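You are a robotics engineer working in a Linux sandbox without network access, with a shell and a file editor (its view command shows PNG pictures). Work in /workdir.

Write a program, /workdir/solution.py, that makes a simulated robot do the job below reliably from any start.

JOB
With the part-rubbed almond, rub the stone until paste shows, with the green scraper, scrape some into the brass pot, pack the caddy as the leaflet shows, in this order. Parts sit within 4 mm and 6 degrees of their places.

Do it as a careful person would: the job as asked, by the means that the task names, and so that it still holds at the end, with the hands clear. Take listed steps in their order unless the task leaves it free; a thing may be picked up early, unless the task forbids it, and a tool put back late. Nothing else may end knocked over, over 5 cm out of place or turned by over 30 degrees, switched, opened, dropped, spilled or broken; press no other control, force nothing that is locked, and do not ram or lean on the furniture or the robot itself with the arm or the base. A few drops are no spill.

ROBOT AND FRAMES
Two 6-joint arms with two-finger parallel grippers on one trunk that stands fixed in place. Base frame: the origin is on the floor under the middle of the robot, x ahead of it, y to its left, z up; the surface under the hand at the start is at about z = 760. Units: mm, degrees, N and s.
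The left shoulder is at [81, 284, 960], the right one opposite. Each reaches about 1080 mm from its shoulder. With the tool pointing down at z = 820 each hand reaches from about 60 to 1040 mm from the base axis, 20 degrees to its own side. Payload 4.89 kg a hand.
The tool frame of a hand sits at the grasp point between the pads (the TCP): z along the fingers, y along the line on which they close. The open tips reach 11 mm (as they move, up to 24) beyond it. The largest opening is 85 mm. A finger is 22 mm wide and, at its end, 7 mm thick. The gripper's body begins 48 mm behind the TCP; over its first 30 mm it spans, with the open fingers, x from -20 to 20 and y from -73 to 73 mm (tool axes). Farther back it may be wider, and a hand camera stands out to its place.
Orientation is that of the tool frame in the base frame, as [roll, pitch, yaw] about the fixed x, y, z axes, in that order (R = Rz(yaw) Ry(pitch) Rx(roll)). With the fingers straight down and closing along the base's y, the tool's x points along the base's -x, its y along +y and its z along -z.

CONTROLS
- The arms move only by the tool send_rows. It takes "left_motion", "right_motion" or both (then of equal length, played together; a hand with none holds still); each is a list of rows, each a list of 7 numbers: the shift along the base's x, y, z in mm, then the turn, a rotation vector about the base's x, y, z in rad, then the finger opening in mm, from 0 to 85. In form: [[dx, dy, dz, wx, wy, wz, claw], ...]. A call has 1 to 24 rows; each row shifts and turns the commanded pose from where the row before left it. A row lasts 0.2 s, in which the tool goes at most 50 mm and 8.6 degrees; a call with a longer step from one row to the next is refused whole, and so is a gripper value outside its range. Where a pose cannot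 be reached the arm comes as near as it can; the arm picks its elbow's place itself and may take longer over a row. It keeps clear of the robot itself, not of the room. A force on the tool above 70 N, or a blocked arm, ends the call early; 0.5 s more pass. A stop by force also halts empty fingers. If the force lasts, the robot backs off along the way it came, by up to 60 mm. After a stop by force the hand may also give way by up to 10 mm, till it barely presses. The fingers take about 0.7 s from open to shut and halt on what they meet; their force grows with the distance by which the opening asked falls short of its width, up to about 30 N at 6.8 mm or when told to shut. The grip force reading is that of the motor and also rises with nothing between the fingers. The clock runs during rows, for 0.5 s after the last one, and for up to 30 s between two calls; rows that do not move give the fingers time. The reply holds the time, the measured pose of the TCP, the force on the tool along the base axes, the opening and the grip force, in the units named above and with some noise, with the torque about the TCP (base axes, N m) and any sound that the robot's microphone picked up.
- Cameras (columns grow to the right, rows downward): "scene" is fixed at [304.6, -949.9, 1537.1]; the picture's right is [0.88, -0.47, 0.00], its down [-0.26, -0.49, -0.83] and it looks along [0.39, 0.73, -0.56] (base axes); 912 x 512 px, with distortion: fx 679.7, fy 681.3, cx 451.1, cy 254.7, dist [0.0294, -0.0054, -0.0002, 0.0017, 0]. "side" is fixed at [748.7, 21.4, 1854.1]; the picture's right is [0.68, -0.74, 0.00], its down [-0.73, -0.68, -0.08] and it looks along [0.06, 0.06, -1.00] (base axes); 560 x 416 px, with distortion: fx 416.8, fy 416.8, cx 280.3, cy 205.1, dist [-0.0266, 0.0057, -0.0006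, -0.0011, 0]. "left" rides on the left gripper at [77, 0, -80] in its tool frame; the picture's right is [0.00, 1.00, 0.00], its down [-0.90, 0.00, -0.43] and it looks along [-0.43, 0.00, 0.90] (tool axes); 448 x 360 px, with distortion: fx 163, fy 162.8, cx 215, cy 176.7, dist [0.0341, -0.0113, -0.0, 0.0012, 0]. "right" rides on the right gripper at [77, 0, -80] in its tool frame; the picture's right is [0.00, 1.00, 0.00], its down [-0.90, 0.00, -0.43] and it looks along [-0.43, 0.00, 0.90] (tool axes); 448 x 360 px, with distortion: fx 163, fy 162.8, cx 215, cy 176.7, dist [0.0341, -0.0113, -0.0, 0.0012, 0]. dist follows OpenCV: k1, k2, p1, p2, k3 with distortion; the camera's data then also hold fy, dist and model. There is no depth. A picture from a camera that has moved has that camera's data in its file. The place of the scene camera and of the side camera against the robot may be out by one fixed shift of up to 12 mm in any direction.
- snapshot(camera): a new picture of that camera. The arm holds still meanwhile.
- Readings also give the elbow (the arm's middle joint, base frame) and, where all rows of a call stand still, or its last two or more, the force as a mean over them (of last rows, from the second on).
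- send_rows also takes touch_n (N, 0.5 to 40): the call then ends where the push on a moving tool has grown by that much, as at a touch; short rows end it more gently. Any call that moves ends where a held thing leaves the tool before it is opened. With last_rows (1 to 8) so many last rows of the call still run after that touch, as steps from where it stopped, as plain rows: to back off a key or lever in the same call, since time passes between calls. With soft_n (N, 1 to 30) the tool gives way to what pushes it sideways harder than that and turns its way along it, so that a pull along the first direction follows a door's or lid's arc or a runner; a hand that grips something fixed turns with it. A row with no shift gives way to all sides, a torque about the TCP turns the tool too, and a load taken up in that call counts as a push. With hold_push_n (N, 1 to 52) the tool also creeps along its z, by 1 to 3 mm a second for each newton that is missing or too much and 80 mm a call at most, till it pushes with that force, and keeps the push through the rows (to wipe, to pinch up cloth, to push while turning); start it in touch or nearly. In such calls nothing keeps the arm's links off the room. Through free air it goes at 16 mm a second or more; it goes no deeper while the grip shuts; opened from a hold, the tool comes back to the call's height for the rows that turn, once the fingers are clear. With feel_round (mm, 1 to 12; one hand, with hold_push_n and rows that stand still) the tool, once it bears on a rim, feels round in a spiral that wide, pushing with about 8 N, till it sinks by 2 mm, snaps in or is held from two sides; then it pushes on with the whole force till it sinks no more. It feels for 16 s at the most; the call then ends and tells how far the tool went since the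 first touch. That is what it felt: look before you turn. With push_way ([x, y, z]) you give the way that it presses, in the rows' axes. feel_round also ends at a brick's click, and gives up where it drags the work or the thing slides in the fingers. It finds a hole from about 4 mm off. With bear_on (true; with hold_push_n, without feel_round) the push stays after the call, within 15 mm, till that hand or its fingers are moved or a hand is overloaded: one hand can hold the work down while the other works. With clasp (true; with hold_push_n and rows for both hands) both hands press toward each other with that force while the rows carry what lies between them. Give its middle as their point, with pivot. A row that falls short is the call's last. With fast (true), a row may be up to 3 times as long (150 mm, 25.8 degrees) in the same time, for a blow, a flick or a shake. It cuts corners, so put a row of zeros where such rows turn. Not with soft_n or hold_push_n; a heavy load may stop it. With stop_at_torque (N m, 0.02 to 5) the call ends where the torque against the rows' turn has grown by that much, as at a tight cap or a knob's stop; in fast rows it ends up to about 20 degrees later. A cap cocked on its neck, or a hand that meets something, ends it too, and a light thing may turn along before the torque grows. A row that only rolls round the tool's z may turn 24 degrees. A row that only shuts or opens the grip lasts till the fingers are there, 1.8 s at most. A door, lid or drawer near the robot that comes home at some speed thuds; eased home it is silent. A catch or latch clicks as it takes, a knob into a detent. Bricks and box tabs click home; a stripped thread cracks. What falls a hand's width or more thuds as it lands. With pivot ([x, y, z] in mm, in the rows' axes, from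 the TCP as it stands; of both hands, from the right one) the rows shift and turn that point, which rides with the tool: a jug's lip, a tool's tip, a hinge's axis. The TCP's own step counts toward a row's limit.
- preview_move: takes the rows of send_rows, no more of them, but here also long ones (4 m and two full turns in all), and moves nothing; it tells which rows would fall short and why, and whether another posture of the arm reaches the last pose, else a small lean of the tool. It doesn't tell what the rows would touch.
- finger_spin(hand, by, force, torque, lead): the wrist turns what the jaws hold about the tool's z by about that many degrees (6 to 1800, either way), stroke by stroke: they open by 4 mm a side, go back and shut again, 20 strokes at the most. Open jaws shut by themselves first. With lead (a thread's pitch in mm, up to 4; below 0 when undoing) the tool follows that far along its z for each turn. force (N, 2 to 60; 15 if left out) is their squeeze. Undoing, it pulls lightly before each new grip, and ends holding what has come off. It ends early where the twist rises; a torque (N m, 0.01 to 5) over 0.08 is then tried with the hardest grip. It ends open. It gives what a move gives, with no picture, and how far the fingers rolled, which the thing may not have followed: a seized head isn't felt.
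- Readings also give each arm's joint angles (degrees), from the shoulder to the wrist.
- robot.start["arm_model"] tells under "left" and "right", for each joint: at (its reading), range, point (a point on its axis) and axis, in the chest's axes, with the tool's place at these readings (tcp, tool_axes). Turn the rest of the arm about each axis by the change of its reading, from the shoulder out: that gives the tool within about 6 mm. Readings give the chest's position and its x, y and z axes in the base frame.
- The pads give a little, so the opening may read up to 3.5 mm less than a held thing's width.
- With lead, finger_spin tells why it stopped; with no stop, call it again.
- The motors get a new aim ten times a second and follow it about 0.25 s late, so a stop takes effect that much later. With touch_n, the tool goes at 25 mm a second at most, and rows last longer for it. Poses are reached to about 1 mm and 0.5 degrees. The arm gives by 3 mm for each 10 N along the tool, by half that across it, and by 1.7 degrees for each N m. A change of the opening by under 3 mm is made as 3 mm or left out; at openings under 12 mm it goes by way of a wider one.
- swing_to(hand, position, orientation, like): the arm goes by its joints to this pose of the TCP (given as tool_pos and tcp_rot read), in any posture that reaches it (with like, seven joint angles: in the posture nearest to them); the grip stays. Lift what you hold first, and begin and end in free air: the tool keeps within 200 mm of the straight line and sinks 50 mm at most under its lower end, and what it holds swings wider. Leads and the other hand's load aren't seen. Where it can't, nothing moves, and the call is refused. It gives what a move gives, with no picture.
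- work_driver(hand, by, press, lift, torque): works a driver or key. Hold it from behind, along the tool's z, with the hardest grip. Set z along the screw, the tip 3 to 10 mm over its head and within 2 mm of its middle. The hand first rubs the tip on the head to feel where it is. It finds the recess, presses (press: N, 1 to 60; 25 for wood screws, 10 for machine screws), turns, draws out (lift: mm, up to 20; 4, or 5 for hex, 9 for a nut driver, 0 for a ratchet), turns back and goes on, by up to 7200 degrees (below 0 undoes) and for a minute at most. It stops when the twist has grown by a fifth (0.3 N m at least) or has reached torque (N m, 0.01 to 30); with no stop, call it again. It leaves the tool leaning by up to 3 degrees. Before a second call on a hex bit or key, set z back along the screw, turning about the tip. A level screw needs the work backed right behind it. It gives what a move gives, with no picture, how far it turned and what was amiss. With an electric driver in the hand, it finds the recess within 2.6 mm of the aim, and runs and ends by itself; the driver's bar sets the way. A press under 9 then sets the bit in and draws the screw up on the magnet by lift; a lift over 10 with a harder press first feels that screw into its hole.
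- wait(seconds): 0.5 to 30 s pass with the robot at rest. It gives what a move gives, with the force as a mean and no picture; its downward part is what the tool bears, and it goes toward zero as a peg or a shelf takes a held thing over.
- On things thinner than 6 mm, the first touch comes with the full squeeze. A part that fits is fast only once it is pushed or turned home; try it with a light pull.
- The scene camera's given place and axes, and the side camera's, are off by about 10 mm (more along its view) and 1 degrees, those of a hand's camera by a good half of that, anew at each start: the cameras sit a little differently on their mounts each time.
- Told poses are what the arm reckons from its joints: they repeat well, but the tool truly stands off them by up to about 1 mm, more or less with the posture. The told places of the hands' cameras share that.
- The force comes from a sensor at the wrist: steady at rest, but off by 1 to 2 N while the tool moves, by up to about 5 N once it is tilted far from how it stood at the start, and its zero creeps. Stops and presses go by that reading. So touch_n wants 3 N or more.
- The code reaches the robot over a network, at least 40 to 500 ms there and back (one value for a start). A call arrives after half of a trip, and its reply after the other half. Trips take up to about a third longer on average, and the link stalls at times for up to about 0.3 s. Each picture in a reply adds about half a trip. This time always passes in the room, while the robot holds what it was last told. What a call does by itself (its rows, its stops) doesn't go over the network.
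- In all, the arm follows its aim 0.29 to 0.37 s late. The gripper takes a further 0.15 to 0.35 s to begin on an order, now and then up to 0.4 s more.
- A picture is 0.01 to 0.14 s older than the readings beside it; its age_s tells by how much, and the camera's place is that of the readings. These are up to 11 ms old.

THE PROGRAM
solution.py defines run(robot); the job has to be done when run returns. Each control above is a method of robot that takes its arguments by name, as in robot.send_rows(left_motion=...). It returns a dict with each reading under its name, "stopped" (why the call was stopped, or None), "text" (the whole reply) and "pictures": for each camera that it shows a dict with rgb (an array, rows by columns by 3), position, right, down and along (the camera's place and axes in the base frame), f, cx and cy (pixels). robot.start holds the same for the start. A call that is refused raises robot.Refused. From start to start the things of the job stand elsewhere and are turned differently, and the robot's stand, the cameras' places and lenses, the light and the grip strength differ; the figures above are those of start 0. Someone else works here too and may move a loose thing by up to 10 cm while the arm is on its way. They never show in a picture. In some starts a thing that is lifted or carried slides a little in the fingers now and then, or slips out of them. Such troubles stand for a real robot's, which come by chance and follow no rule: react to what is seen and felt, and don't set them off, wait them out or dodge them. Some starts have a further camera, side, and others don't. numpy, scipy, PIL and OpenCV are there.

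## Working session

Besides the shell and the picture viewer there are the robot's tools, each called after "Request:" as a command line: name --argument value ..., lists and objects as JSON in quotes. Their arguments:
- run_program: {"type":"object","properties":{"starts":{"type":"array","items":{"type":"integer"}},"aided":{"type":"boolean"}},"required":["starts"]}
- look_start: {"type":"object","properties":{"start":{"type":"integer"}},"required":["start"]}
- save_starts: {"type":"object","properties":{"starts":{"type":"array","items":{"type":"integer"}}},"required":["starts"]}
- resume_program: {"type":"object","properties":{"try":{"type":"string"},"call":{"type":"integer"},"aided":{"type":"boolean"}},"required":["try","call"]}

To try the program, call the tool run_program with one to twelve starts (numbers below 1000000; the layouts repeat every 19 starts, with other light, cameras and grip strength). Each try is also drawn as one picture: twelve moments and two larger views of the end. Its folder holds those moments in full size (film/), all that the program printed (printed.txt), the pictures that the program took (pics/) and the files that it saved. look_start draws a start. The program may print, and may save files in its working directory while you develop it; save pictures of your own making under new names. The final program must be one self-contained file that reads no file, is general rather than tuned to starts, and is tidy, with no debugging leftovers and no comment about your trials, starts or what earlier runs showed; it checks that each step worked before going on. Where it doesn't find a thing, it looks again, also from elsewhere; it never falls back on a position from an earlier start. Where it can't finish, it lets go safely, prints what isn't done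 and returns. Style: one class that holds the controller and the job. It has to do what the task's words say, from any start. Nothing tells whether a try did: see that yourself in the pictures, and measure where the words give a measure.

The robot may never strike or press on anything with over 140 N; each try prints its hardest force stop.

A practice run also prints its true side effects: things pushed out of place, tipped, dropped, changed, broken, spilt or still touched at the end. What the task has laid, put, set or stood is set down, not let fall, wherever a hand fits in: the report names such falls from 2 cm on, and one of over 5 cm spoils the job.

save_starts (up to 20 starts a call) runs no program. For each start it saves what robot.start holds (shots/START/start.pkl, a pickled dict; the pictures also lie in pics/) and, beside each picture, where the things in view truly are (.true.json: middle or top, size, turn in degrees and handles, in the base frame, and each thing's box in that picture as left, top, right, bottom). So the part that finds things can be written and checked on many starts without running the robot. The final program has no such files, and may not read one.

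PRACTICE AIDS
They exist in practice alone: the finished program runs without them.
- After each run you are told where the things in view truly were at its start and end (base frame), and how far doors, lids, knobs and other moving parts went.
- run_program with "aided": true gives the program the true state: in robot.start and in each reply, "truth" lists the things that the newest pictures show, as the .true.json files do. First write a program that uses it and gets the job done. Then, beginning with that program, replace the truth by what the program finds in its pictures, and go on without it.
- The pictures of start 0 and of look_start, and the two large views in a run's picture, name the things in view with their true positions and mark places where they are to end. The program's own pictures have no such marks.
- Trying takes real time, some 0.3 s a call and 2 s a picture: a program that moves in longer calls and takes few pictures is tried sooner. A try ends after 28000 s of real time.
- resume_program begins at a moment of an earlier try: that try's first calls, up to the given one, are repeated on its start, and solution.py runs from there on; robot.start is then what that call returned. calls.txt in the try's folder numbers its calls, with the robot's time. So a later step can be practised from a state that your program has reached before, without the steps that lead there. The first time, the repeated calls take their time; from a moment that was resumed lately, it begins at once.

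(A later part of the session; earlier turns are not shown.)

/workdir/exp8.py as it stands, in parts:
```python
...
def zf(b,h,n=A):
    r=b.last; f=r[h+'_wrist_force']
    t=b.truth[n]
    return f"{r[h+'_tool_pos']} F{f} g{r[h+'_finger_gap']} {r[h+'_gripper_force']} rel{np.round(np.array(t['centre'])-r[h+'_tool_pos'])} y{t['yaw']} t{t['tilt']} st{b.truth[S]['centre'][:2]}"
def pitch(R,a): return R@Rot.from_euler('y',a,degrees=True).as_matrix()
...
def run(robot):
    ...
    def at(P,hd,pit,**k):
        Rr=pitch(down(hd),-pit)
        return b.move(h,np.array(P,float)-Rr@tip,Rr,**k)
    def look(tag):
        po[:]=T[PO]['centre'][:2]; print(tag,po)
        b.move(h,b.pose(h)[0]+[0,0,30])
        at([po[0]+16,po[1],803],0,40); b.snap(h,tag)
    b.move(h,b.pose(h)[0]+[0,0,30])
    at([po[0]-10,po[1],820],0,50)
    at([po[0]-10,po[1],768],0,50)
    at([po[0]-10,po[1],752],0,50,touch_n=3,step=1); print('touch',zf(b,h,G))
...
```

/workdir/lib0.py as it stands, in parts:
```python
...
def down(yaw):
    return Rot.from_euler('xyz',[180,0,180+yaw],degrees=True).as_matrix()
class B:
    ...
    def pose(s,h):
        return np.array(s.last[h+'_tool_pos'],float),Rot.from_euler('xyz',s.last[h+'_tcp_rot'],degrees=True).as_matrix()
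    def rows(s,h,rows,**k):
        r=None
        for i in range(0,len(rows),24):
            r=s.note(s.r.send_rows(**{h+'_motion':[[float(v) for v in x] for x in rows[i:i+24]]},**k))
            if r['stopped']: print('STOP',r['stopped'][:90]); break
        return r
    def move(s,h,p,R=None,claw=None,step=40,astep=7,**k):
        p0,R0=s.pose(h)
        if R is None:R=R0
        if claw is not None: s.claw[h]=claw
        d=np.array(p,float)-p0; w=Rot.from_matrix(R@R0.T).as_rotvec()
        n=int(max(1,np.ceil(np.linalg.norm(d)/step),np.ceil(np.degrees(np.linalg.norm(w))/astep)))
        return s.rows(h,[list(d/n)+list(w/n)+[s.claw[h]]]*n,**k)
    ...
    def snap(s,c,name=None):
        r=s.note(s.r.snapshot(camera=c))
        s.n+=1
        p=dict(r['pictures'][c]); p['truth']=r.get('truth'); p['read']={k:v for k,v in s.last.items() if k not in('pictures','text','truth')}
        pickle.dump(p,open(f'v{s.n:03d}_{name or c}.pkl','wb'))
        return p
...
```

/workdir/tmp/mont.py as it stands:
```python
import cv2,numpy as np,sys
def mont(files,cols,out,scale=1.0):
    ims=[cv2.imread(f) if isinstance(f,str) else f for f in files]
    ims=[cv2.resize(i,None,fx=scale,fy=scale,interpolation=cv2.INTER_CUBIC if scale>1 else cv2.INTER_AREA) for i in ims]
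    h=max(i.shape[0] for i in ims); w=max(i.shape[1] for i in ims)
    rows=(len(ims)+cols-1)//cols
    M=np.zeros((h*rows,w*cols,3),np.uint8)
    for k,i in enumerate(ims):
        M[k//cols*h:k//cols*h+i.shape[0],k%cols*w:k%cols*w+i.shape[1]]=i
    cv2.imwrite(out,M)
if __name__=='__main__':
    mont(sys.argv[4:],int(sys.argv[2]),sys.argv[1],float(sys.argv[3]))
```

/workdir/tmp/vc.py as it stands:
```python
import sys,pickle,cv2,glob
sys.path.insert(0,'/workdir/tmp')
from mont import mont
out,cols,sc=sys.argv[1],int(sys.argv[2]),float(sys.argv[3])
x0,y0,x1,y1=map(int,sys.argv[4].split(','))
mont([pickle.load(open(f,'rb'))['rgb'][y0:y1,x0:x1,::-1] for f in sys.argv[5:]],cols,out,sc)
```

```bash
cd /workdir; python - <<'E'
s=open('exp8.py').read()
s=s.replace("""        po[:]=T[PO]['centre'][:2]; print(tag,po)
        b.move(h,b.pose(h)[0]+[0,0,30])
        at([po[0]+16,po[1],803],0,40); b.snap(h,tag)
""","""        b.move(h,b.pose(h)[0]+[0,0,30])
        at([po[0]+16,po[1],803],0,40); b.snap(h,tag)
        if PO in T: po[:]=T[PO]['centre'][:2]
        print(tag,po)
""")
s=s.replace("""    t=b.truth[n]
""","""    t=b.truth.get(n)
    if t is None or S not in b.truth: return f"{r[h+'_tool_pos']} F{f} g{r[h+'_finger_gap']}"
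""")
open('exp8.py','w').write(s)
E
cat lib0.py exp8.py > solution.py; cat runs/024_start17/calls.txt | tail -30
```

```text
30 100.0 s send_rows
31 105.9 s send_rows
32 106.3 s snapshot
33 112.5 s send_rows
34 118.3 s send_rows
35 124.1 s send_rows
36 125.4 s send_rows
37 126.8 s send_rows
38 128.0 s send_rows
39 129.5 s send_rows
40 131.0 s send_rows
41 131.3 s snapshot
42 132.0 s snapshot
43 136.5 s send_rows
44 140.9 s send_rows
45 142.3 s send_rows
46 143.9 s send_rows
47 145.8 s send_rows
48 148.2 s send_rows
49 152.3 s send_rows
50 156.2 s send_rows
51 156.6 s snapshot
52 158.0 s send_rows
53 160.8 s send_rows
54 162.9 s send_rows
55 163.4 s snapshot
56 165.6 s send_rows
57 166.0 s snapshot
58 167.4 s send_rows
59 167.9 s snapshot
```

Request:
resume_program --try "024_start17" --call 59 --aided true

```text
start 17: the program ran to its end; ended at 219 s after 28 calls; force stops 0; side effects: stone is still touched; scraper is still touched; picture: runs/027_start17/film.png
truly, at the start (base frame, mm): part-rubbed almond middle [789.0, -202.0, 779.0], turned 149.0 degrees; rubbing stone middle [791.0, -188.0, 769.0], turned -89.0 degrees; green scraper middle [529.0, -42.0, 767.0], turned 14.0 degrees; brass pot middle [690.0, -403.0, 773.0], turned -92.0 degrees; teak caddy middle [582.0, -246.0, 769.0], turned -97.0 degrees; face-pack spatula middle [504.0, -569.0, 764.0], turned -110.0 degrees; sandalwood stick middle [592.0, 52.0, 768.0], turned 8.0 degrees; turmeric root middle [601.0, 101.0, 767.0], turned -5.0 degrees; nutmeg middle [579.0, 169.0, 769.0], turned -4.0 degrees; pot lid middle [584.0, -474.0, 773.0], turned -89.0 degrees; almond middle [713.0, 121.0, 764.0], turned 26.0 degrees; small steel bowl middle [720.0, -497.0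, 775.0], turned -94.0 degrees; almond middle [737.0, 36.0, 768.0], turned 101.0 degrees; almond middle [699.0, -26.0, 764.0], turned -54.0 degrees; wide steel bowl middle [753.0, 32.0, 776.0], turned -94.0 degrees; almond middle [757.0, 47.0, 768.0], turned 76.0 degrees
truly, at the end (base frame, mm): part-rubbed almond middle [771.0, -223.0, 779.0], turned 146.0 degrees; rubbing stone middle [793.0, -188.0, 769.0], turned -88.0 degrees; green scraper middle [750.0, -404.0, 847.0], turned -180.0 degrees; brass pot middle [693.0, -404.0, 773.0], turned -91.0 degrees; teak caddy middle [582.0, -246.0, 769.0], turned -97.0 degrees; face-pack spatula middle [504.0, -569.0, 764.0], turned -110.0 degrees; sandalwood stick middle [592.0, 52.0, 768.0], turned 8.0 degrees; turmeric root middle [601.0, 101.0, 767.0], turned -5.0 degrees; nutmeg middle [579.0, 169.0, 769.0], turned -4.0 degrees; pot lid middle [584.0, -474.0, 773.0], turned -89.0 degrees; fluted steel plate middle [792.0, -181.0, 771.0], turned -89.0 degrees; small steel bowl middle [720.0, -497.0, 775.0], turned -94.0 degrees; almond middle [699.0, -26.0, 764.0], turned -54.0 degrees; almond middle [752.0, 18.0, 768.0], turned -74.0 degrees; almond middle [773.0, 30.0, 768.0], turned -89.0 degrees; wide steel bowl middle [753.0, 32.0, 776.0], turned -94.0 degrees
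STOP stopped in row 8 (right hand): the force on the tool changed by as much as was asked; the 
touch [704.3, -402.9, 833.2] F[0.4, -0.5, 0.5] g14.0 33.6 rel[ 10.  -0. -18.] y180.0 t50 st[792.0, -187.0]
drag [716.3, -403.4, 831.9] F[-0.4, -0.2, 1.6] g14.0 34.6 rel[ 10.  -1. -18.] y179.0 t49 st[792.0, -188.0]
floor [ 691. -403.]
STOP stopped in row 8 (right hand): the force on the tool changed by as much as was asked; the 
touch [738.1, -403.2, 826.3] F[0.0, -0.3, -0.1] g14.0 33.7 rel[  1.  -1. -20.] y180.0 t24 st[793.0, -188.0]
wipe [754.4, -402.9, 833.4] F[0.2, -0.5, 0.2] g14.0 33.8 rel[  1.  -0. -20.] y180.0 t24 st[793.0, -188.0]
wipe [770.8, -403.4, 840.8] F[-0.4, -0.2, 0.1] g14.0 33.7 rel[  0.  -1. -21.] y180.0 t24 st[793.0, -188.0]
rim [ 693. -404.]
STOP stopped in row 7 (right hand): the force on the tool changed by as much as was asked; the 
touch [739.5, -404.3, 826.6] F[0.3, -0.6, 0.1] g14.0 34.1 rel[  0.   0. -21.] y180.0 t24 st[793.0, -188.0]
tap [739.0, -404.2, 825.6] F[0.2, -0.6, 1.3] g14.0 33.4 rel[  1.   0. -21.] y180.0 t24 st[793.0, -188.0]
tap [ 693. -404.]
flick [ 693. -404.]
['part-rubbed almond', 'rubbing stone', 'green scraper', 'teak caddy', 'face-pack spatula', 'sandalwood stick', 'turmeric root', 'nutmeg', 'pot lid', 'fluted steel plate', 'almond', 'wide steel bowl', 'small steel bowl', 'brass pot']
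```

```bash
cd /workdir; ls runs/027_start17 runs/027_start17/*/ | head -60; python tmp/vc.py tmp/o.png 2 3 130,50,300,200 runs/027_start17/v00*.pkl
```

```text
runs/027_start17:
calls.txt
film
film.png
pics
printed.txt
solution.py
v001_floor.pkl
v002_rim.pkl
v003_tap.pkl
v004_flick.pkl

runs/027_start17/film/:
00_167s.png
01_167s.png
02_177s.png
03_177s.png
04_188s.png
05_188s.png
06_198s.png
07_198s.png
08_209s.png
09_209s.png
10_219s.png
11_219s.png

runs/027_start17/pics/:
087_right.json
087_right.png
096_right.json
096_right.png
105_right.json
105_right.png
114_right.json
114_right.png
119_right.json
119_right.png
```

View /workdir/tmp/o.png

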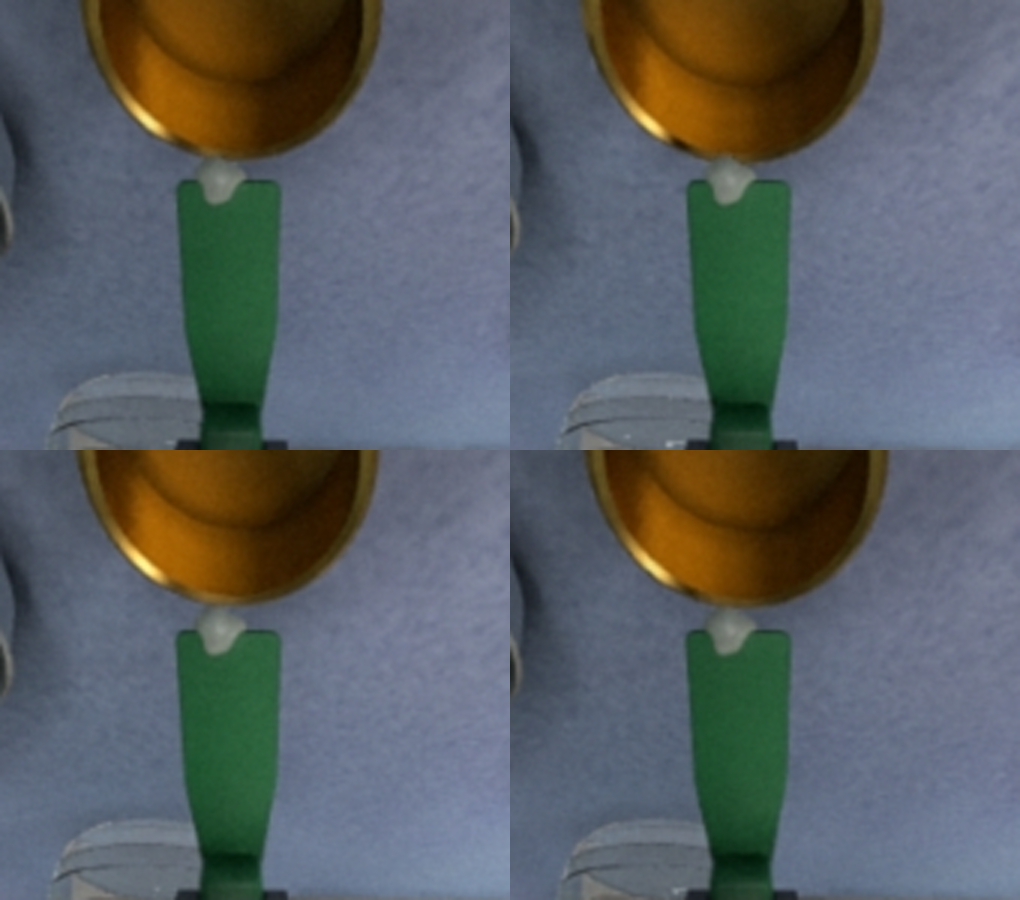

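```bash
cd /workdir; ls runs/024_start17/*.pkl runs/025_start17/*.pkl runs/023_start17/*.pkl; python tmp/vc.py tmp/o.png 5 5 180,85,235,140 runs/024_start17/v00*.pkl runs/025_start17/v00*.pkl runs/027_start17/v00*.pkl
```

```text
runs/023_start17/v001_rub.pkl
runs/023_start17/v002_rub.pkl
runs/023_start17/v003_rub.pkl
runs/023_start17/v004_rub.pkl
runs/023_start17/v005_after.pkl
runs/024_start17/v001_side.pkl
runs/024_start17/v002_scene.pkl
runs/024_start17/v003_clean.pkl
runs/024_start17/v004_scr.pkl
runs/024_start17/v005_scr.pkl
runs/024_start17/v006_up.pkl
runs/025_start17/v001_over.pkl
runs/025_start17/v002_in.pkl
runs/025_start17/v003_floor.pkl
runs/025_start17/v004_up.pkl
runs/025_start17/v005_dragged.pkl
runs/025_start17/v006_rim.pkl
runs/025_start17/v007_wiped.pkl
runs/025_start17/v008_wiped.pkl
```

View /workdir/tmp/o.png

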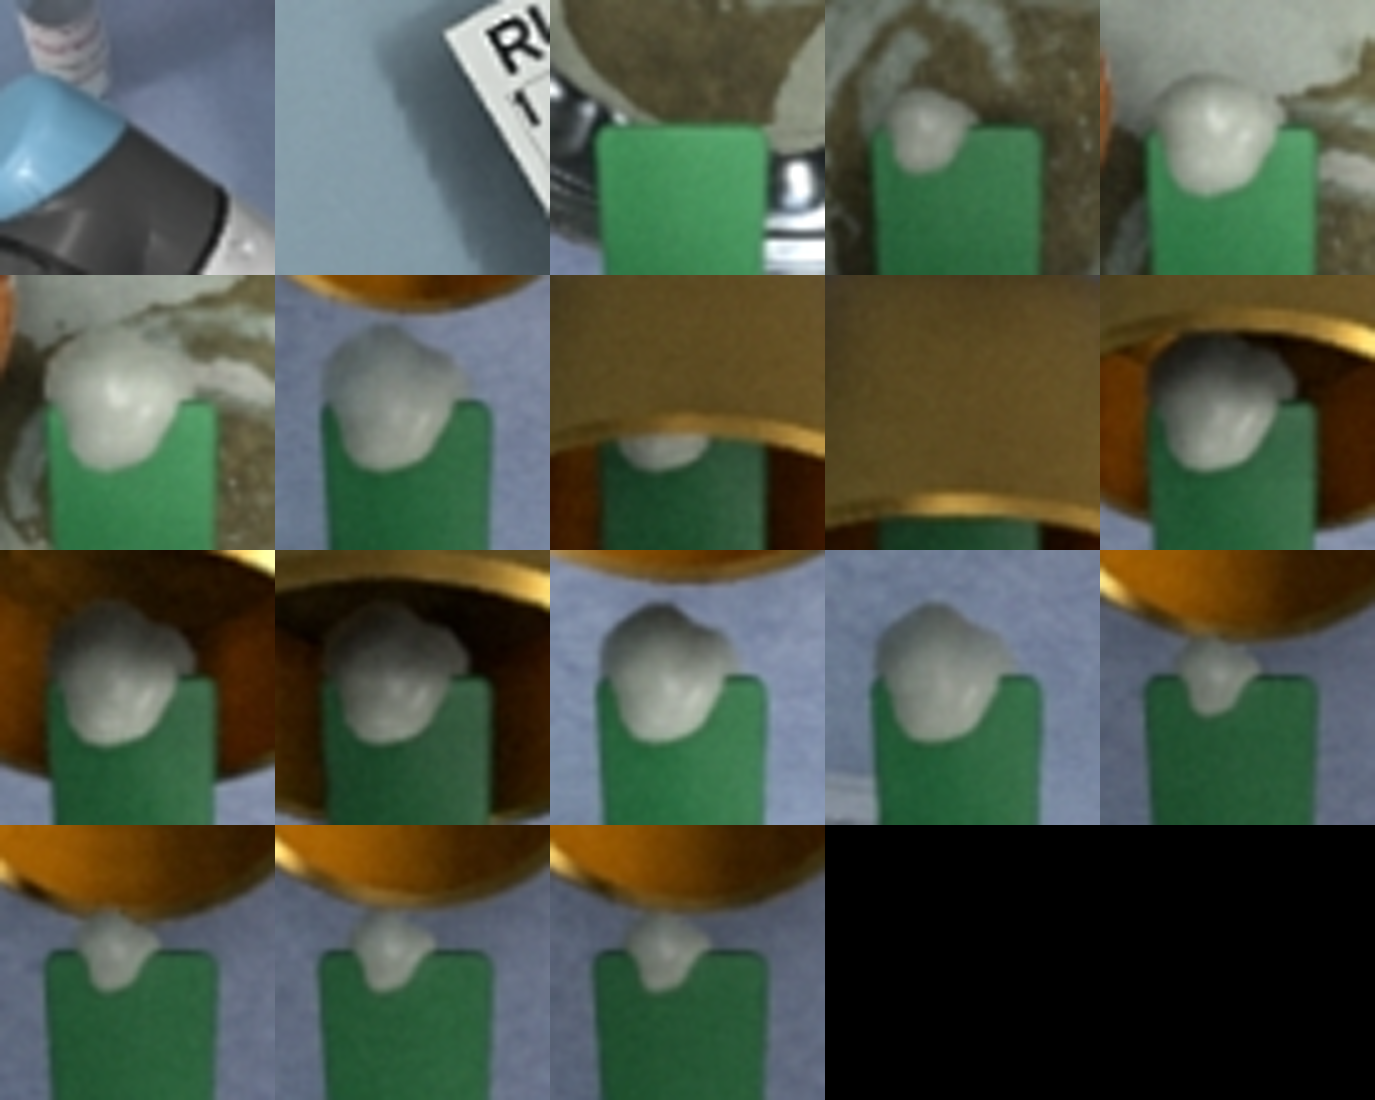

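```bash
cd /workdir; python tmp/vc.py tmp/o.png 3 2.6 110,0,320,170 runs/027_start17/v001*.pkl runs/027_start17/v004*.pkl runs/025_start17/v001*.pkl runs/024_start17/v003*.pkl runs/024_start17/v005*.pkl runs/024_start17/v006*.pkl
```

```text
(no output)
```

View /workdir/tmp/o.png

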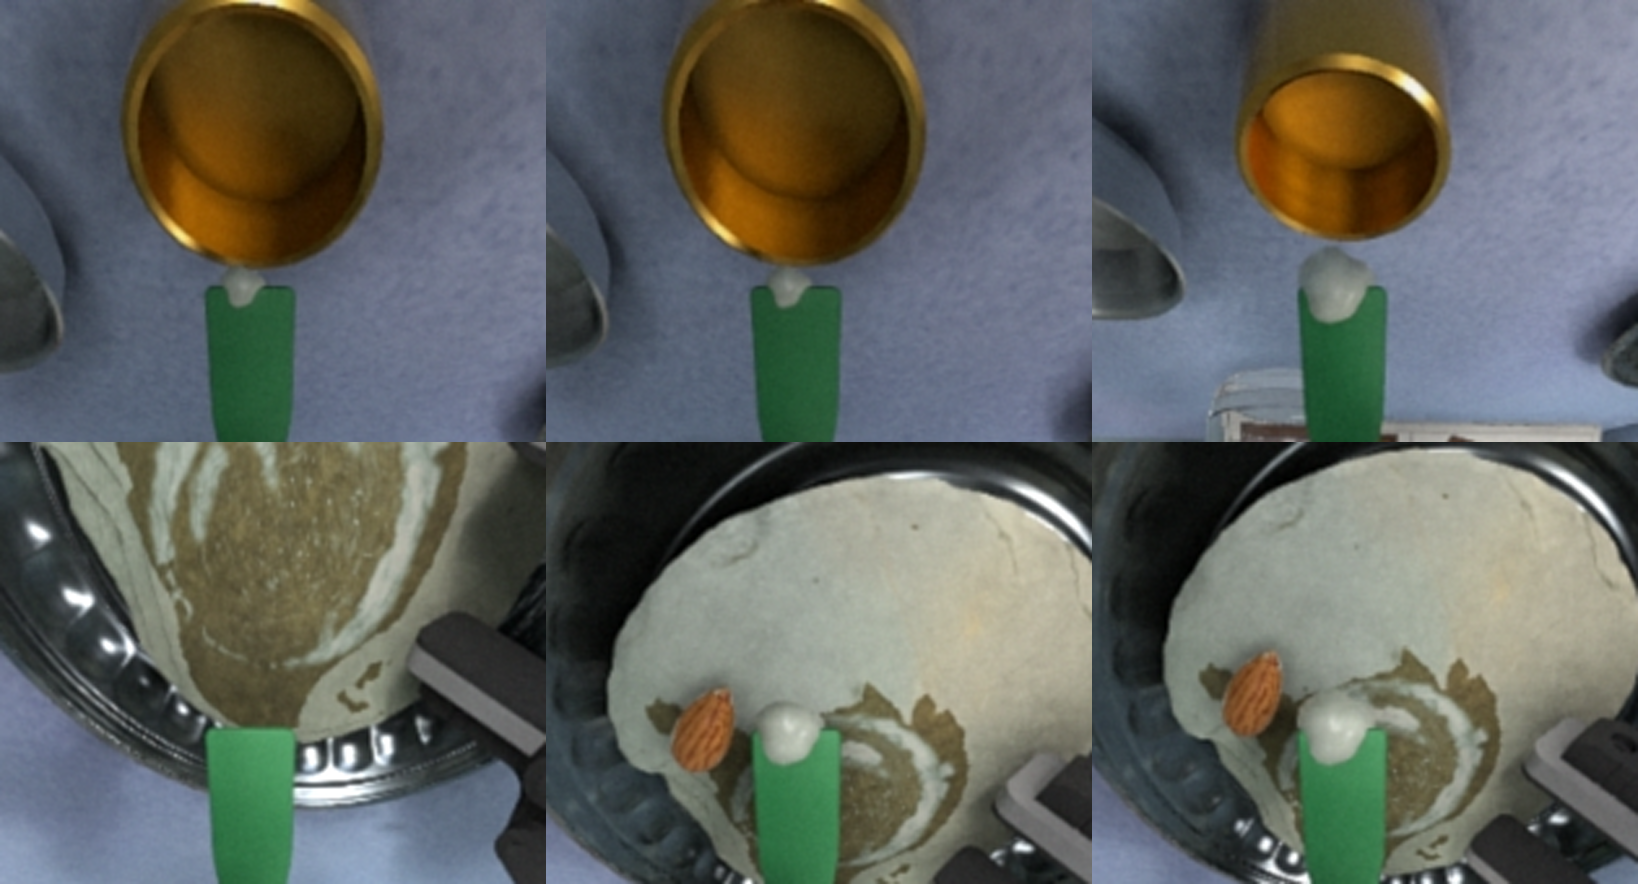

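View /workdir/runs/027_start17/film.png

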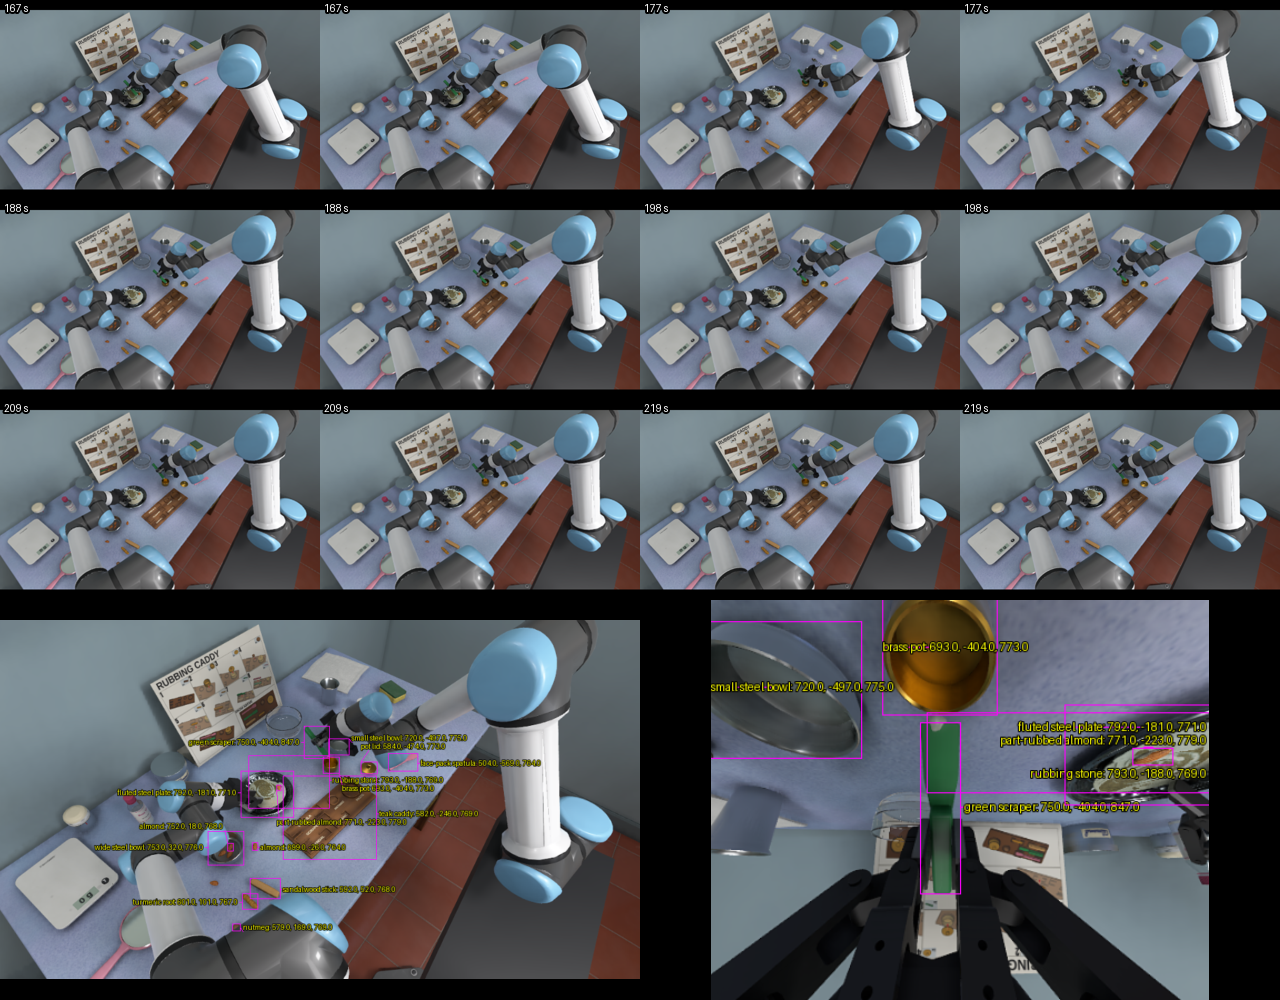

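```bash
cd /workdir; sed -n '1,/^def run/p' exp8.py | head -n -1 > head.py; cat head.py > exp9.py; cat >> exp9.py <<'E'
def run(robot):
    b=B(robot); h='right'; T=b.truth; b.claw[h]=0
    tip=np.array([68,0,25.6]); po=np.array([690,-403.])
    def at(P,hd,pit,**k):
        Rr=pitch(down(hd),-pit)
        return b.move(h,np.array(P,float)-Rr@tip,Rr,**k)
    def look(tag):
        b.move(h,b.pose(h)[0]+[0,0,30])
        at([po[0]+18,po[1],795],0,28); b.snap(h,tag)
        if PO in T: po[:]=T[PO]['centre'][:2]
        print(tag,po)
    def touch():
        at([po[0]-10,po[1],800],0,50)
        at([po[0]-10,po[1],768],0,50)
        at([po[0]-10,po[1],752],0,50,touch_n=3,step=1); print('touch',zf(b,h,G))
    look('base')
    touch(); b.rows(h,[[0,0,-1.5,0,0,0,0]]+[[0]*7]*10); print('press',zf(b,h,G)); look('press')
    touch(); b.rows(h,[[0,0,-1.2,0,0,0,0]]+[[2,0,0,0,0,0,0]]*2); print('drag',zf(b,h,G)); look('d4')
    touch(); b.rows(h,[[0,0,-1.2,0,0,0,0]]+[[2,0,0,0,0,0,0]]*6); print('drag',zf(b,h,G)); look('d12')
    touch(); b.rows(h,[[0,0,-1.2,0,0,0,0]]+[[2,0,0,0,0,0,0]]*6); print('drag',zf(b,h,G)); look('d12')
    b.move(h,b.pose(h)[0]+[0,0,30])
    at([820,-195,800],0,25); b.snap(h,'stone')
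E
cat lib0.py exp9.py > solution.py
```

```text
(no output)
```

Request:
resume_program --try "024_start17" --call 59 --aided true

```text
start 17: the program ran to its end; ended at 226 s after 34 calls; force stops 0; side effects: stone is still touched; scraper is still touched; picture: runs/028_start17/film.png
truly, at the start (base frame, mm): part-rubbed almond middle [789.0, -202.0, 779.0], turned 149.0 degrees; rubbing stone middle [791.0, -188.0, 769.0], turned -89.0 degrees; green scraper middle [529.0, -42.0, 767.0], turned 14.0 degrees; brass pot middle [690.0, -403.0, 773.0], turned -92.0 degrees; teak caddy middle [582.0, -246.0, 769.0], turned -97.0 degrees; face-pack spatula middle [504.0, -569.0, 764.0], turned -110.0 degrees; sandalwood stick middle [592.0, 52.0, 768.0], turned 8.0 degrees; turmeric root middle [601.0, 101.0, 767.0], turned -5.0 degrees; nutmeg middle [579.0, 169.0, 769.0], turned -4.0 degrees; pot lid middle [584.0, -474.0, 773.0], turned -89.0 degrees; almond middle [713.0, 121.0, 764.0], turned 26.0 degrees; small steel bowl middle [720.0, -497.0, 775.0], turned -94.0 degrees; almond middle [737.0, 36.0, 768.0], turned 101.0 degrees; almond middle [699.0, -26.0, 764.0], turned -54.0 degrees; wide steel bowl middle [753.0, 32.0, 776.0], turned -94.0 degrees; almond middle [757.0, 47.0, 768.0], turned 76.0 degrees
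truly, at the end (base frame, mm): part-rubbed almond middle [770.0, -222.0, 779.0], turned 146.0 degrees; rubbing stone middle [793.0, -187.0, 769.0], turned -88.0 degrees; green scraper middle [872.0, -197.0, 832.0], turned -180.0 degrees; brass pot middle [693.0, -403.0, 773.0], turned -92.0 degrees; teak caddy middle [582.0, -246.0, 769.0], turned -97.0 degrees; face-pack spatula middle [504.0, -569.0, 764.0], turned -110.0 degrees; sandalwood stick middle [592.0, 52.0, 768.0], turned 8.0 degrees; turmeric root middle [601.0, 101.0, 767.0], turned -5.0 degrees; nutmeg middle [579.0, 169.0, 769.0], turned -4.0 degrees; pot lid middle [584.0, -474.0, 773.0], turned -89.0 degrees; fluted steel plate middle [792.0, -181.0, 771.0], turned -88.0 degrees; almond middle [699.0, -26.0, 764.0], turned -54.0 degrees; almond middle [752.0, 18.0, 768.0], turned -74.0 degrees; almond middle [773.0, 30.0, 768.0], turned -89.0 degrees; wide steel bowl middle [753.0, 32.0, 776.0], turned -94.0 degrees; almond middle [737.0, 36.0, 768.0], turned 101.0 degrees
base [ 690. -403.]
STOP stopped in row 6 (right hand): the force on the tool changed by as much as was asked; the 
touch [702.7, -403.7, 833.1] F[0.9, -0.5, 0.0] g14.0 33.8 rel[  9.  -0. -18.] y-180.0 t50 st[792.0, -187.0]
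press [702.6, -403.7, 833.0] F[1.1, -0.1, 3.5] g14.0 33.8 rel[  9.  -0. -18.] y-180.0 t50 st[792.0, -187.0]
press [ 690. -403.]
STOP stopped in row 6 (right hand): the force on the tool changed by as much as was asked; the 
touch [703.9, -402.9, 833.3] F[0.7, -0.4, -0.1] g14.0 34.3 rel[ 10.  -0. -18.] y-179.0 t50 st[793.0, -187.0]
drag [707.9, -402.6, 832.8] F[0.6, -0.3, 2.0] g14.0 34.3 rel[ 10.  -0. -18.] y180.0 t50 st[793.0, -187.0]
d4 [ 690. -403.]
STOP stopped in row 6 (right hand): the force on the tool changed by as much as was asked; the 
touch [703.9, -403.6, 833.0] F[1.1, -0.3, -0.2] g14.0 33.3 rel[ 10.  -0. -18.] y180.0 t50 st[793.0, -187.0]
drag [715.5, -403.3, 832.0] F[0.9, -0.3, 1.8] g14.0 33.4 rel[ 10.  -1. -18.] y180.0 t49 st[793.0, -187.0]
d12 [ 692. -403.]
STOP stopped in row 7 (right hand): the force on the tool changed by as much as was asked; the 
touch [705.9, -402.9, 832.0] F[1.2, -0.9, 0.5] g14.0 33.8 rel[  9.  -0. -18.] y-180.0 t49 st[793.0, -187.0]
drag [718.4, -403.3, 830.8] F[0.6, -0.7, 0.9] g14.0 33.9 rel[ 10.   0. -18.] y-180.0 t47 st[793.0, -187.0]
d12 [ 693. -403.]
```

```bash
cd /workdir; python tmp/vc.py tmp/o.png 3 3.2 130,0,300,170 runs/028_start17/v00*.pkl
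```

```text
(no output)
```

View /workdir/tmp/o.png

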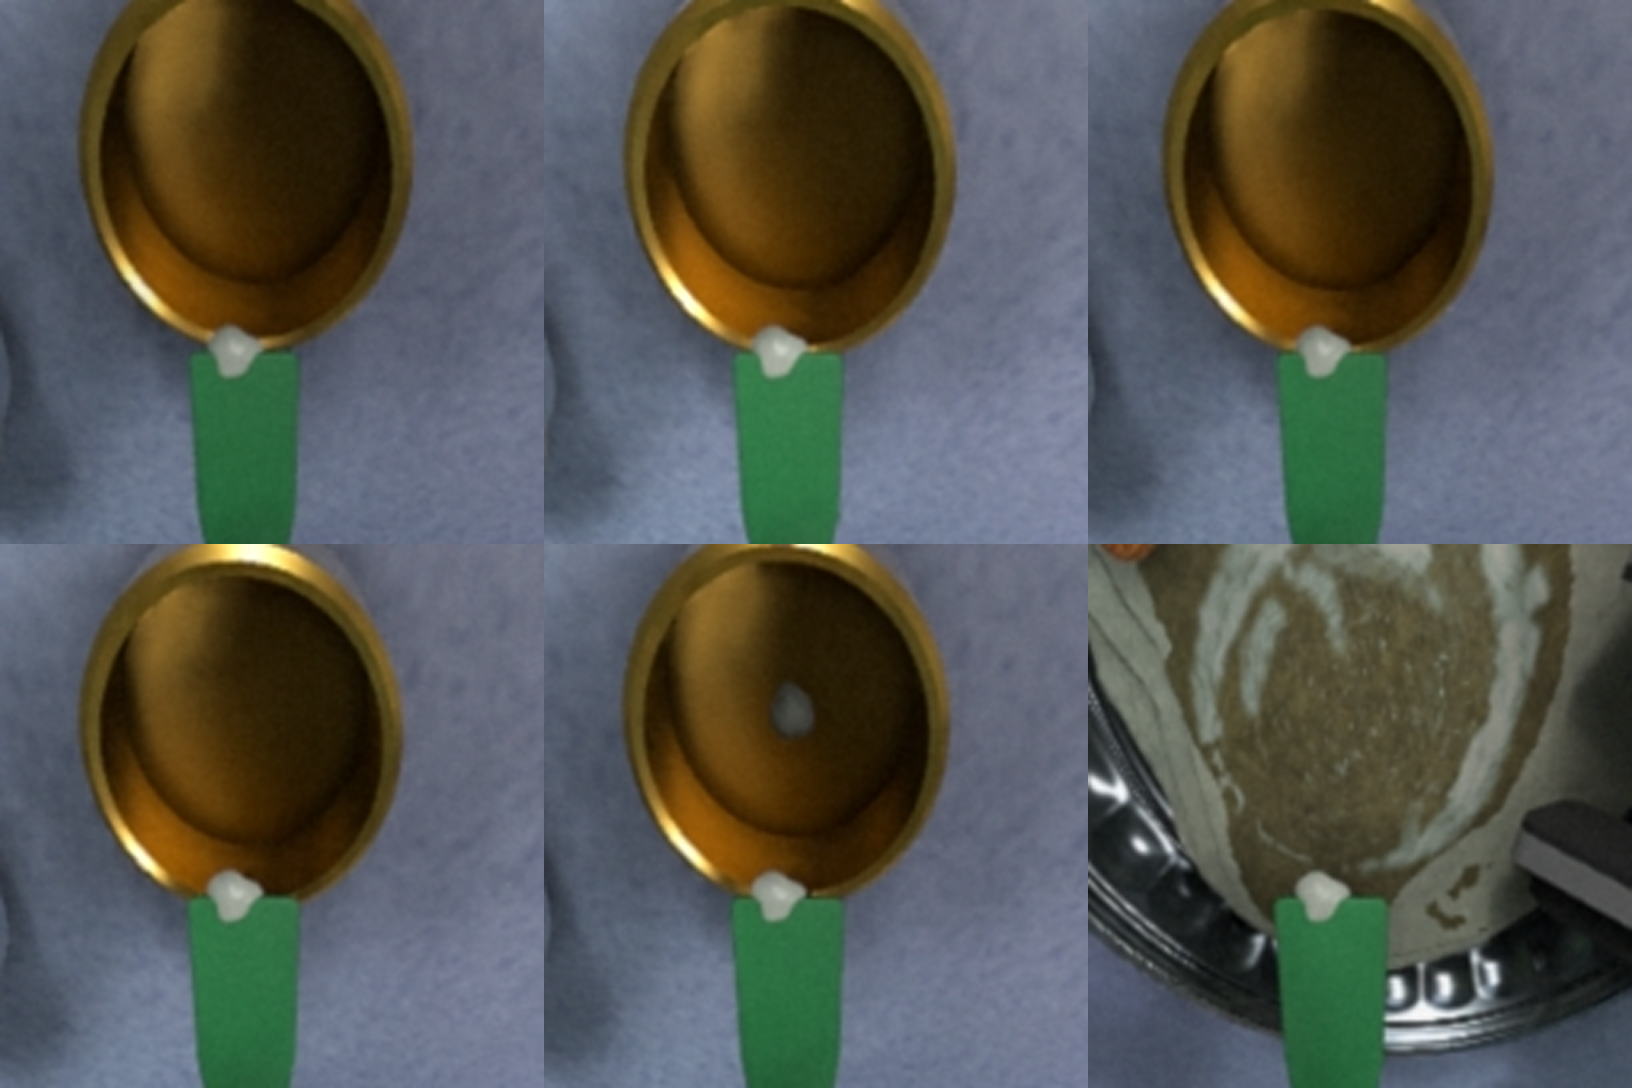

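```bash
cd /workdir; cat head.py > exp10.py; cat >> exp10.py <<'E'
def run(robot):
    b=B(robot); h='right'; T=b.truth; b.claw[h]=0
    tip=np.array([68,0,25.6]); po=np.array([690,-403.])
    b.snap(h,'start')
    def at(P,hd,pit,**k):
        Rr=pitch(down(hd),-pit)
        return b.move(h,np.array(P,float)-Rr@tip,Rr,**k)
    def look(tag):
        b.move(h,b.pose(h)[0]+[0,0,30])
        at([po[0]+18,po[1],795],0,28); b.snap(h,tag)
        if PO in T: po[:]=T[PO]['centre'][:2]
        print(tag,po)
    def touch():
        at([po[0]-10,po[1],800],0,58)
        at([po[0]-10,po[1],768],0,58)
        at([po[0]-10,po[1],752],0,58,touch_n=3,step=1); print('touch',zf(b,h,G))
    look('base')
    for n in (1,1,2,4):
        touch(); b.rows(h,[[0,0,-0.8,0,0,0,0]]+([[4,0,0,0,0,0,0]]*3+[[-4,0,0,0,0,0,0]]*3)*n); print('drag',zf(b,h,G)); look('d%d'%n)
E
cat lib0.py exp10.py > solution.py
```

```text
(no output)
```

Request:
resume_program --try "024_start17" --call 59 --aided true

```text
start 17: the program ran to its end; ended at 228 s after 33 calls; force stops 0; side effects: stone is still touched; scraper is still touched; picture: runs/029_start17/film.png
truly, at the start (base frame, mm): part-rubbed almond middle [789.0, -202.0, 779.0], turned 149.0 degrees; rubbing stone middle [791.0, -188.0, 769.0], turned -89.0 degrees; green scraper middle [529.0, -42.0, 767.0], turned 14.0 degrees; brass pot middle [690.0, -403.0, 773.0], turned -92.0 degrees; teak caddy middle [582.0, -246.0, 769.0], turned -97.0 degrees; face-pack spatula middle [504.0, -569.0, 764.0], turned -110.0 degrees; sandalwood stick middle [592.0, 52.0, 768.0], turned 8.0 degrees; turmeric root middle [601.0, 101.0, 767.0], turned -5.0 degrees; nutmeg middle [579.0, 169.0, 769.0], turned -4.0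 degrees; pot lid middle [584.0, -474.0, 773.0], turned -89.0 degrees; almond middle [713.0, 121.0, 764.0], turned 26.0 degrees; small steel bowl middle [720.0, -497.0, 775.0], turned -94.0 degrees; almond middle [737.0, 36.0, 768.0], turned 101.0 degrees; almond middle [699.0, -26.0, 764.0], turned -54.0 degrees; wide steel bowl middle [753.0, 32.0, 776.0], turned -94.0 degrees; almond middle [757.0, 47.0, 768.0], turned 76.0 degrees
truly, at the end (base frame, mm): part-rubbed almond middle [771.0, -222.0, 779.0], turned 146.0 degrees; rubbing stone middle [793.0, -187.0, 769.0], turned -88.0 degrees; green scraper middle [757.0, -403.0, 830.0], turned 180.0 degrees; brass pot middle [691.0, -403.0, 773.0], turned -92.0 degrees; teak caddy middle [582.0, -246.0, 769.0], turned -97.0 degrees; face-pack spatula middle [504.0, -569.0, 764.0], turned -110.0 degrees; sandalwood stick middle [592.0, 52.0, 768.0], turned 8.0 degrees; turmeric root middle [601.0, 101.0, 767.0], turned -5.0 degrees; nutmeg middle [579.0, 169.0, 769.0], turned -4.0 degrees; pot lid middle [584.0, -474.0, 773.0], turned -89.0 degrees; fluted steel plate middle [792.0, -181.0, 771.0], turned -89.0 degrees; small steel bowl middle [720.0, -497.0, 775.0], turned -94.0 degrees; almond middle [699.0, -26.0, 764.0], turned -54.0 degrees; almond middle [752.0, 18.0, 768.0], turned -74.0 degrees; almond middle [773.0, 30.0, 768.0], turned -89.0 degrees; wide steel bowl middle [753.0, 32.0, 776.0], turned -94.0 degrees
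base [ 690. -403.]
STOP stopped in row 7 (right hand): the force on the tool changed by as much as was asked; the 
touch [694.1, -403.2, 835.8] F[1.0, -0.7, -0.4] g14.0 33.8 rel[ 12.  -1. -17.] y-179.0 t58 st[792.0, -187.0]
drag [694.2, -403.3, 835.5] F[2.6, -0.7, 3.0] g14.0 34.2 rel[ 12.  -1. -16.] y-180.0 t58 st[792.0, -187.0]
d1 [ 689. -403.]
STOP stopped in row 6 (right hand): the force on the tool changed by as much as was asked; the 
touch [693.7, -403.3, 835.4] F[0.8, -0.8, -0.2] g14.0 34.1 rel[ 12.  -1. -16.] y-180.0 t58 st[793.0, -187.0]
drag [693.8, -403.0, 835.1] F[3.1, -0.2, 3.4] g14.0 34.1 rel[ 12.   0. -17.] y-180.0 t58 st[793.0, -187.0]
d1 [ 690. -403.]
STOP stopped in row 6 (right hand): the force on the tool changed by as much as was asked; the 
touch [694.7, -402.7, 835.2] F[0.8, -0.6, -0.3] g14.0 34.0 rel[ 12.  -0. -16.] y-179.0 t58 st[793.0, -187.0]
drag [694.9, -402.3, 834.7] F[2.9, -0.8, 2.4] g14.0 33.4 rel[ 12.  -1. -17.] y-180.0 t57 st[793.0, -187.0]
d2 [ 690. -403.]
STOP stopped in row 8 (right hand): the force on the tool changed by as much as was asked; the 
touch [693.4, -402.5, 834.9] F[1.3, -0.8, 0.4] g14.0 34.0 rel[ 13.  -0. -17.] y180.0 t57 st[793.0, -187.0]
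drag [694.1, -402.6, 834.1] F[1.8, -1.0, -0.4] g14.0 34.0 rel[ 12.  -0. -16.] y180.0 t56 st[793.0, -187.0]
d4 [ 691. -403.]
```

```bash
cd /workdir; python tmp/vc.py tmp/o.png 3 3.2 130,0,300,170 runs/029_start17/v00*.pkl
```

```text
(no output)
```

View /workdir/tmp/o.png

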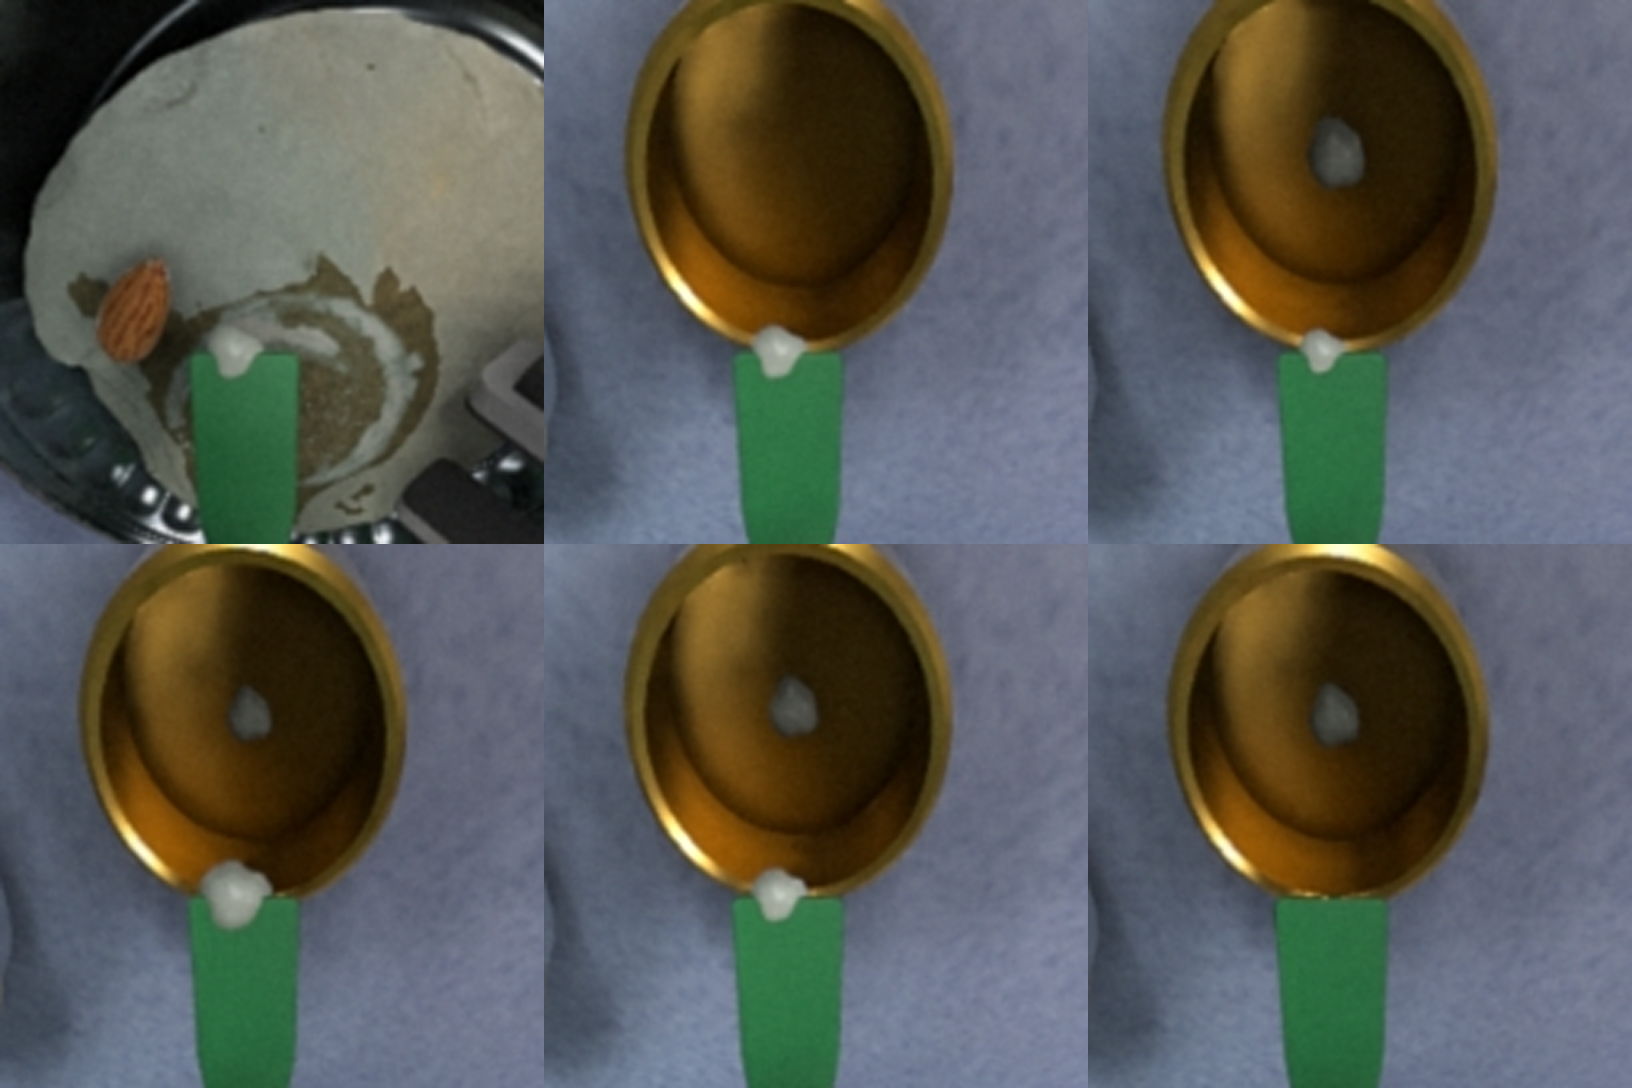

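```bash
cd /workdir; for r in runs/00[4-9]* runs/01* runs/02[01]*; do echo "=== $r"; sed -n '/^def run/,$p' $r/solution.py | grep -n -i "pitch\|euler\|down(" | head -5; done
```

```text
=== runs/004_start17
5:    R=down(yaw)
=== runs/005_start17
5:    R=down(yaw)
=== runs/006_start17
4:    b.move(h,[st[0]+25,st[1],820],down(0),40)
=== runs/007_start17
=== runs/008_start17
5:    R=down(yaw); g=a+u*6
=== runs/009_start17
5:    R=down(yaw); g=a
=== runs/010_start17
5:    R=down(yaw); g=a+u*2
=== runs/011_start17
=== runs/012_start17
7:    R=down(yaw); g=a
=== runs/013_start17
5:    R=down(yaw); g=a-u*5
=== runs/014_start17
=== runs/015_start17
=== runs/016_start17
5:        a=np.array(T[A]['centre']); yaw=(T[A]['yaw']+90)%180-90; R=down(yaw)
=== runs/017_start17
4:    a=np.array(T[A]['centre']); yaw=(T[A]['yaw']+90)%180-90; R=down(yaw)
8:        a=np.array(T[A]['centre']); yaw=(T[A]['yaw']+90)%180-90; R=down(yaw)
=== runs/018_start17
4:    a=np.array(T[A]['centre']); yaw=(T[A]['yaw']+90)%180-90; R=down(yaw)
23:    gp=g-5*u; R=down(gy)
29:        Rr=down(hd)@Rot.from_euler('y',pit,degrees=True).as_matrix()
32:    b.move('left',[st[0]+10,st[1]+190,900],down(-90)@Rot.from_euler('y',-25,degrees=True).as_matrix(),85)
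50:    b.move(h,[po[0]+30,po[1]+45,850],down(0)); b.snap(h,'pot')
=== runs/019_start17
=== runs/020_start17
=== runs/021_start17
```

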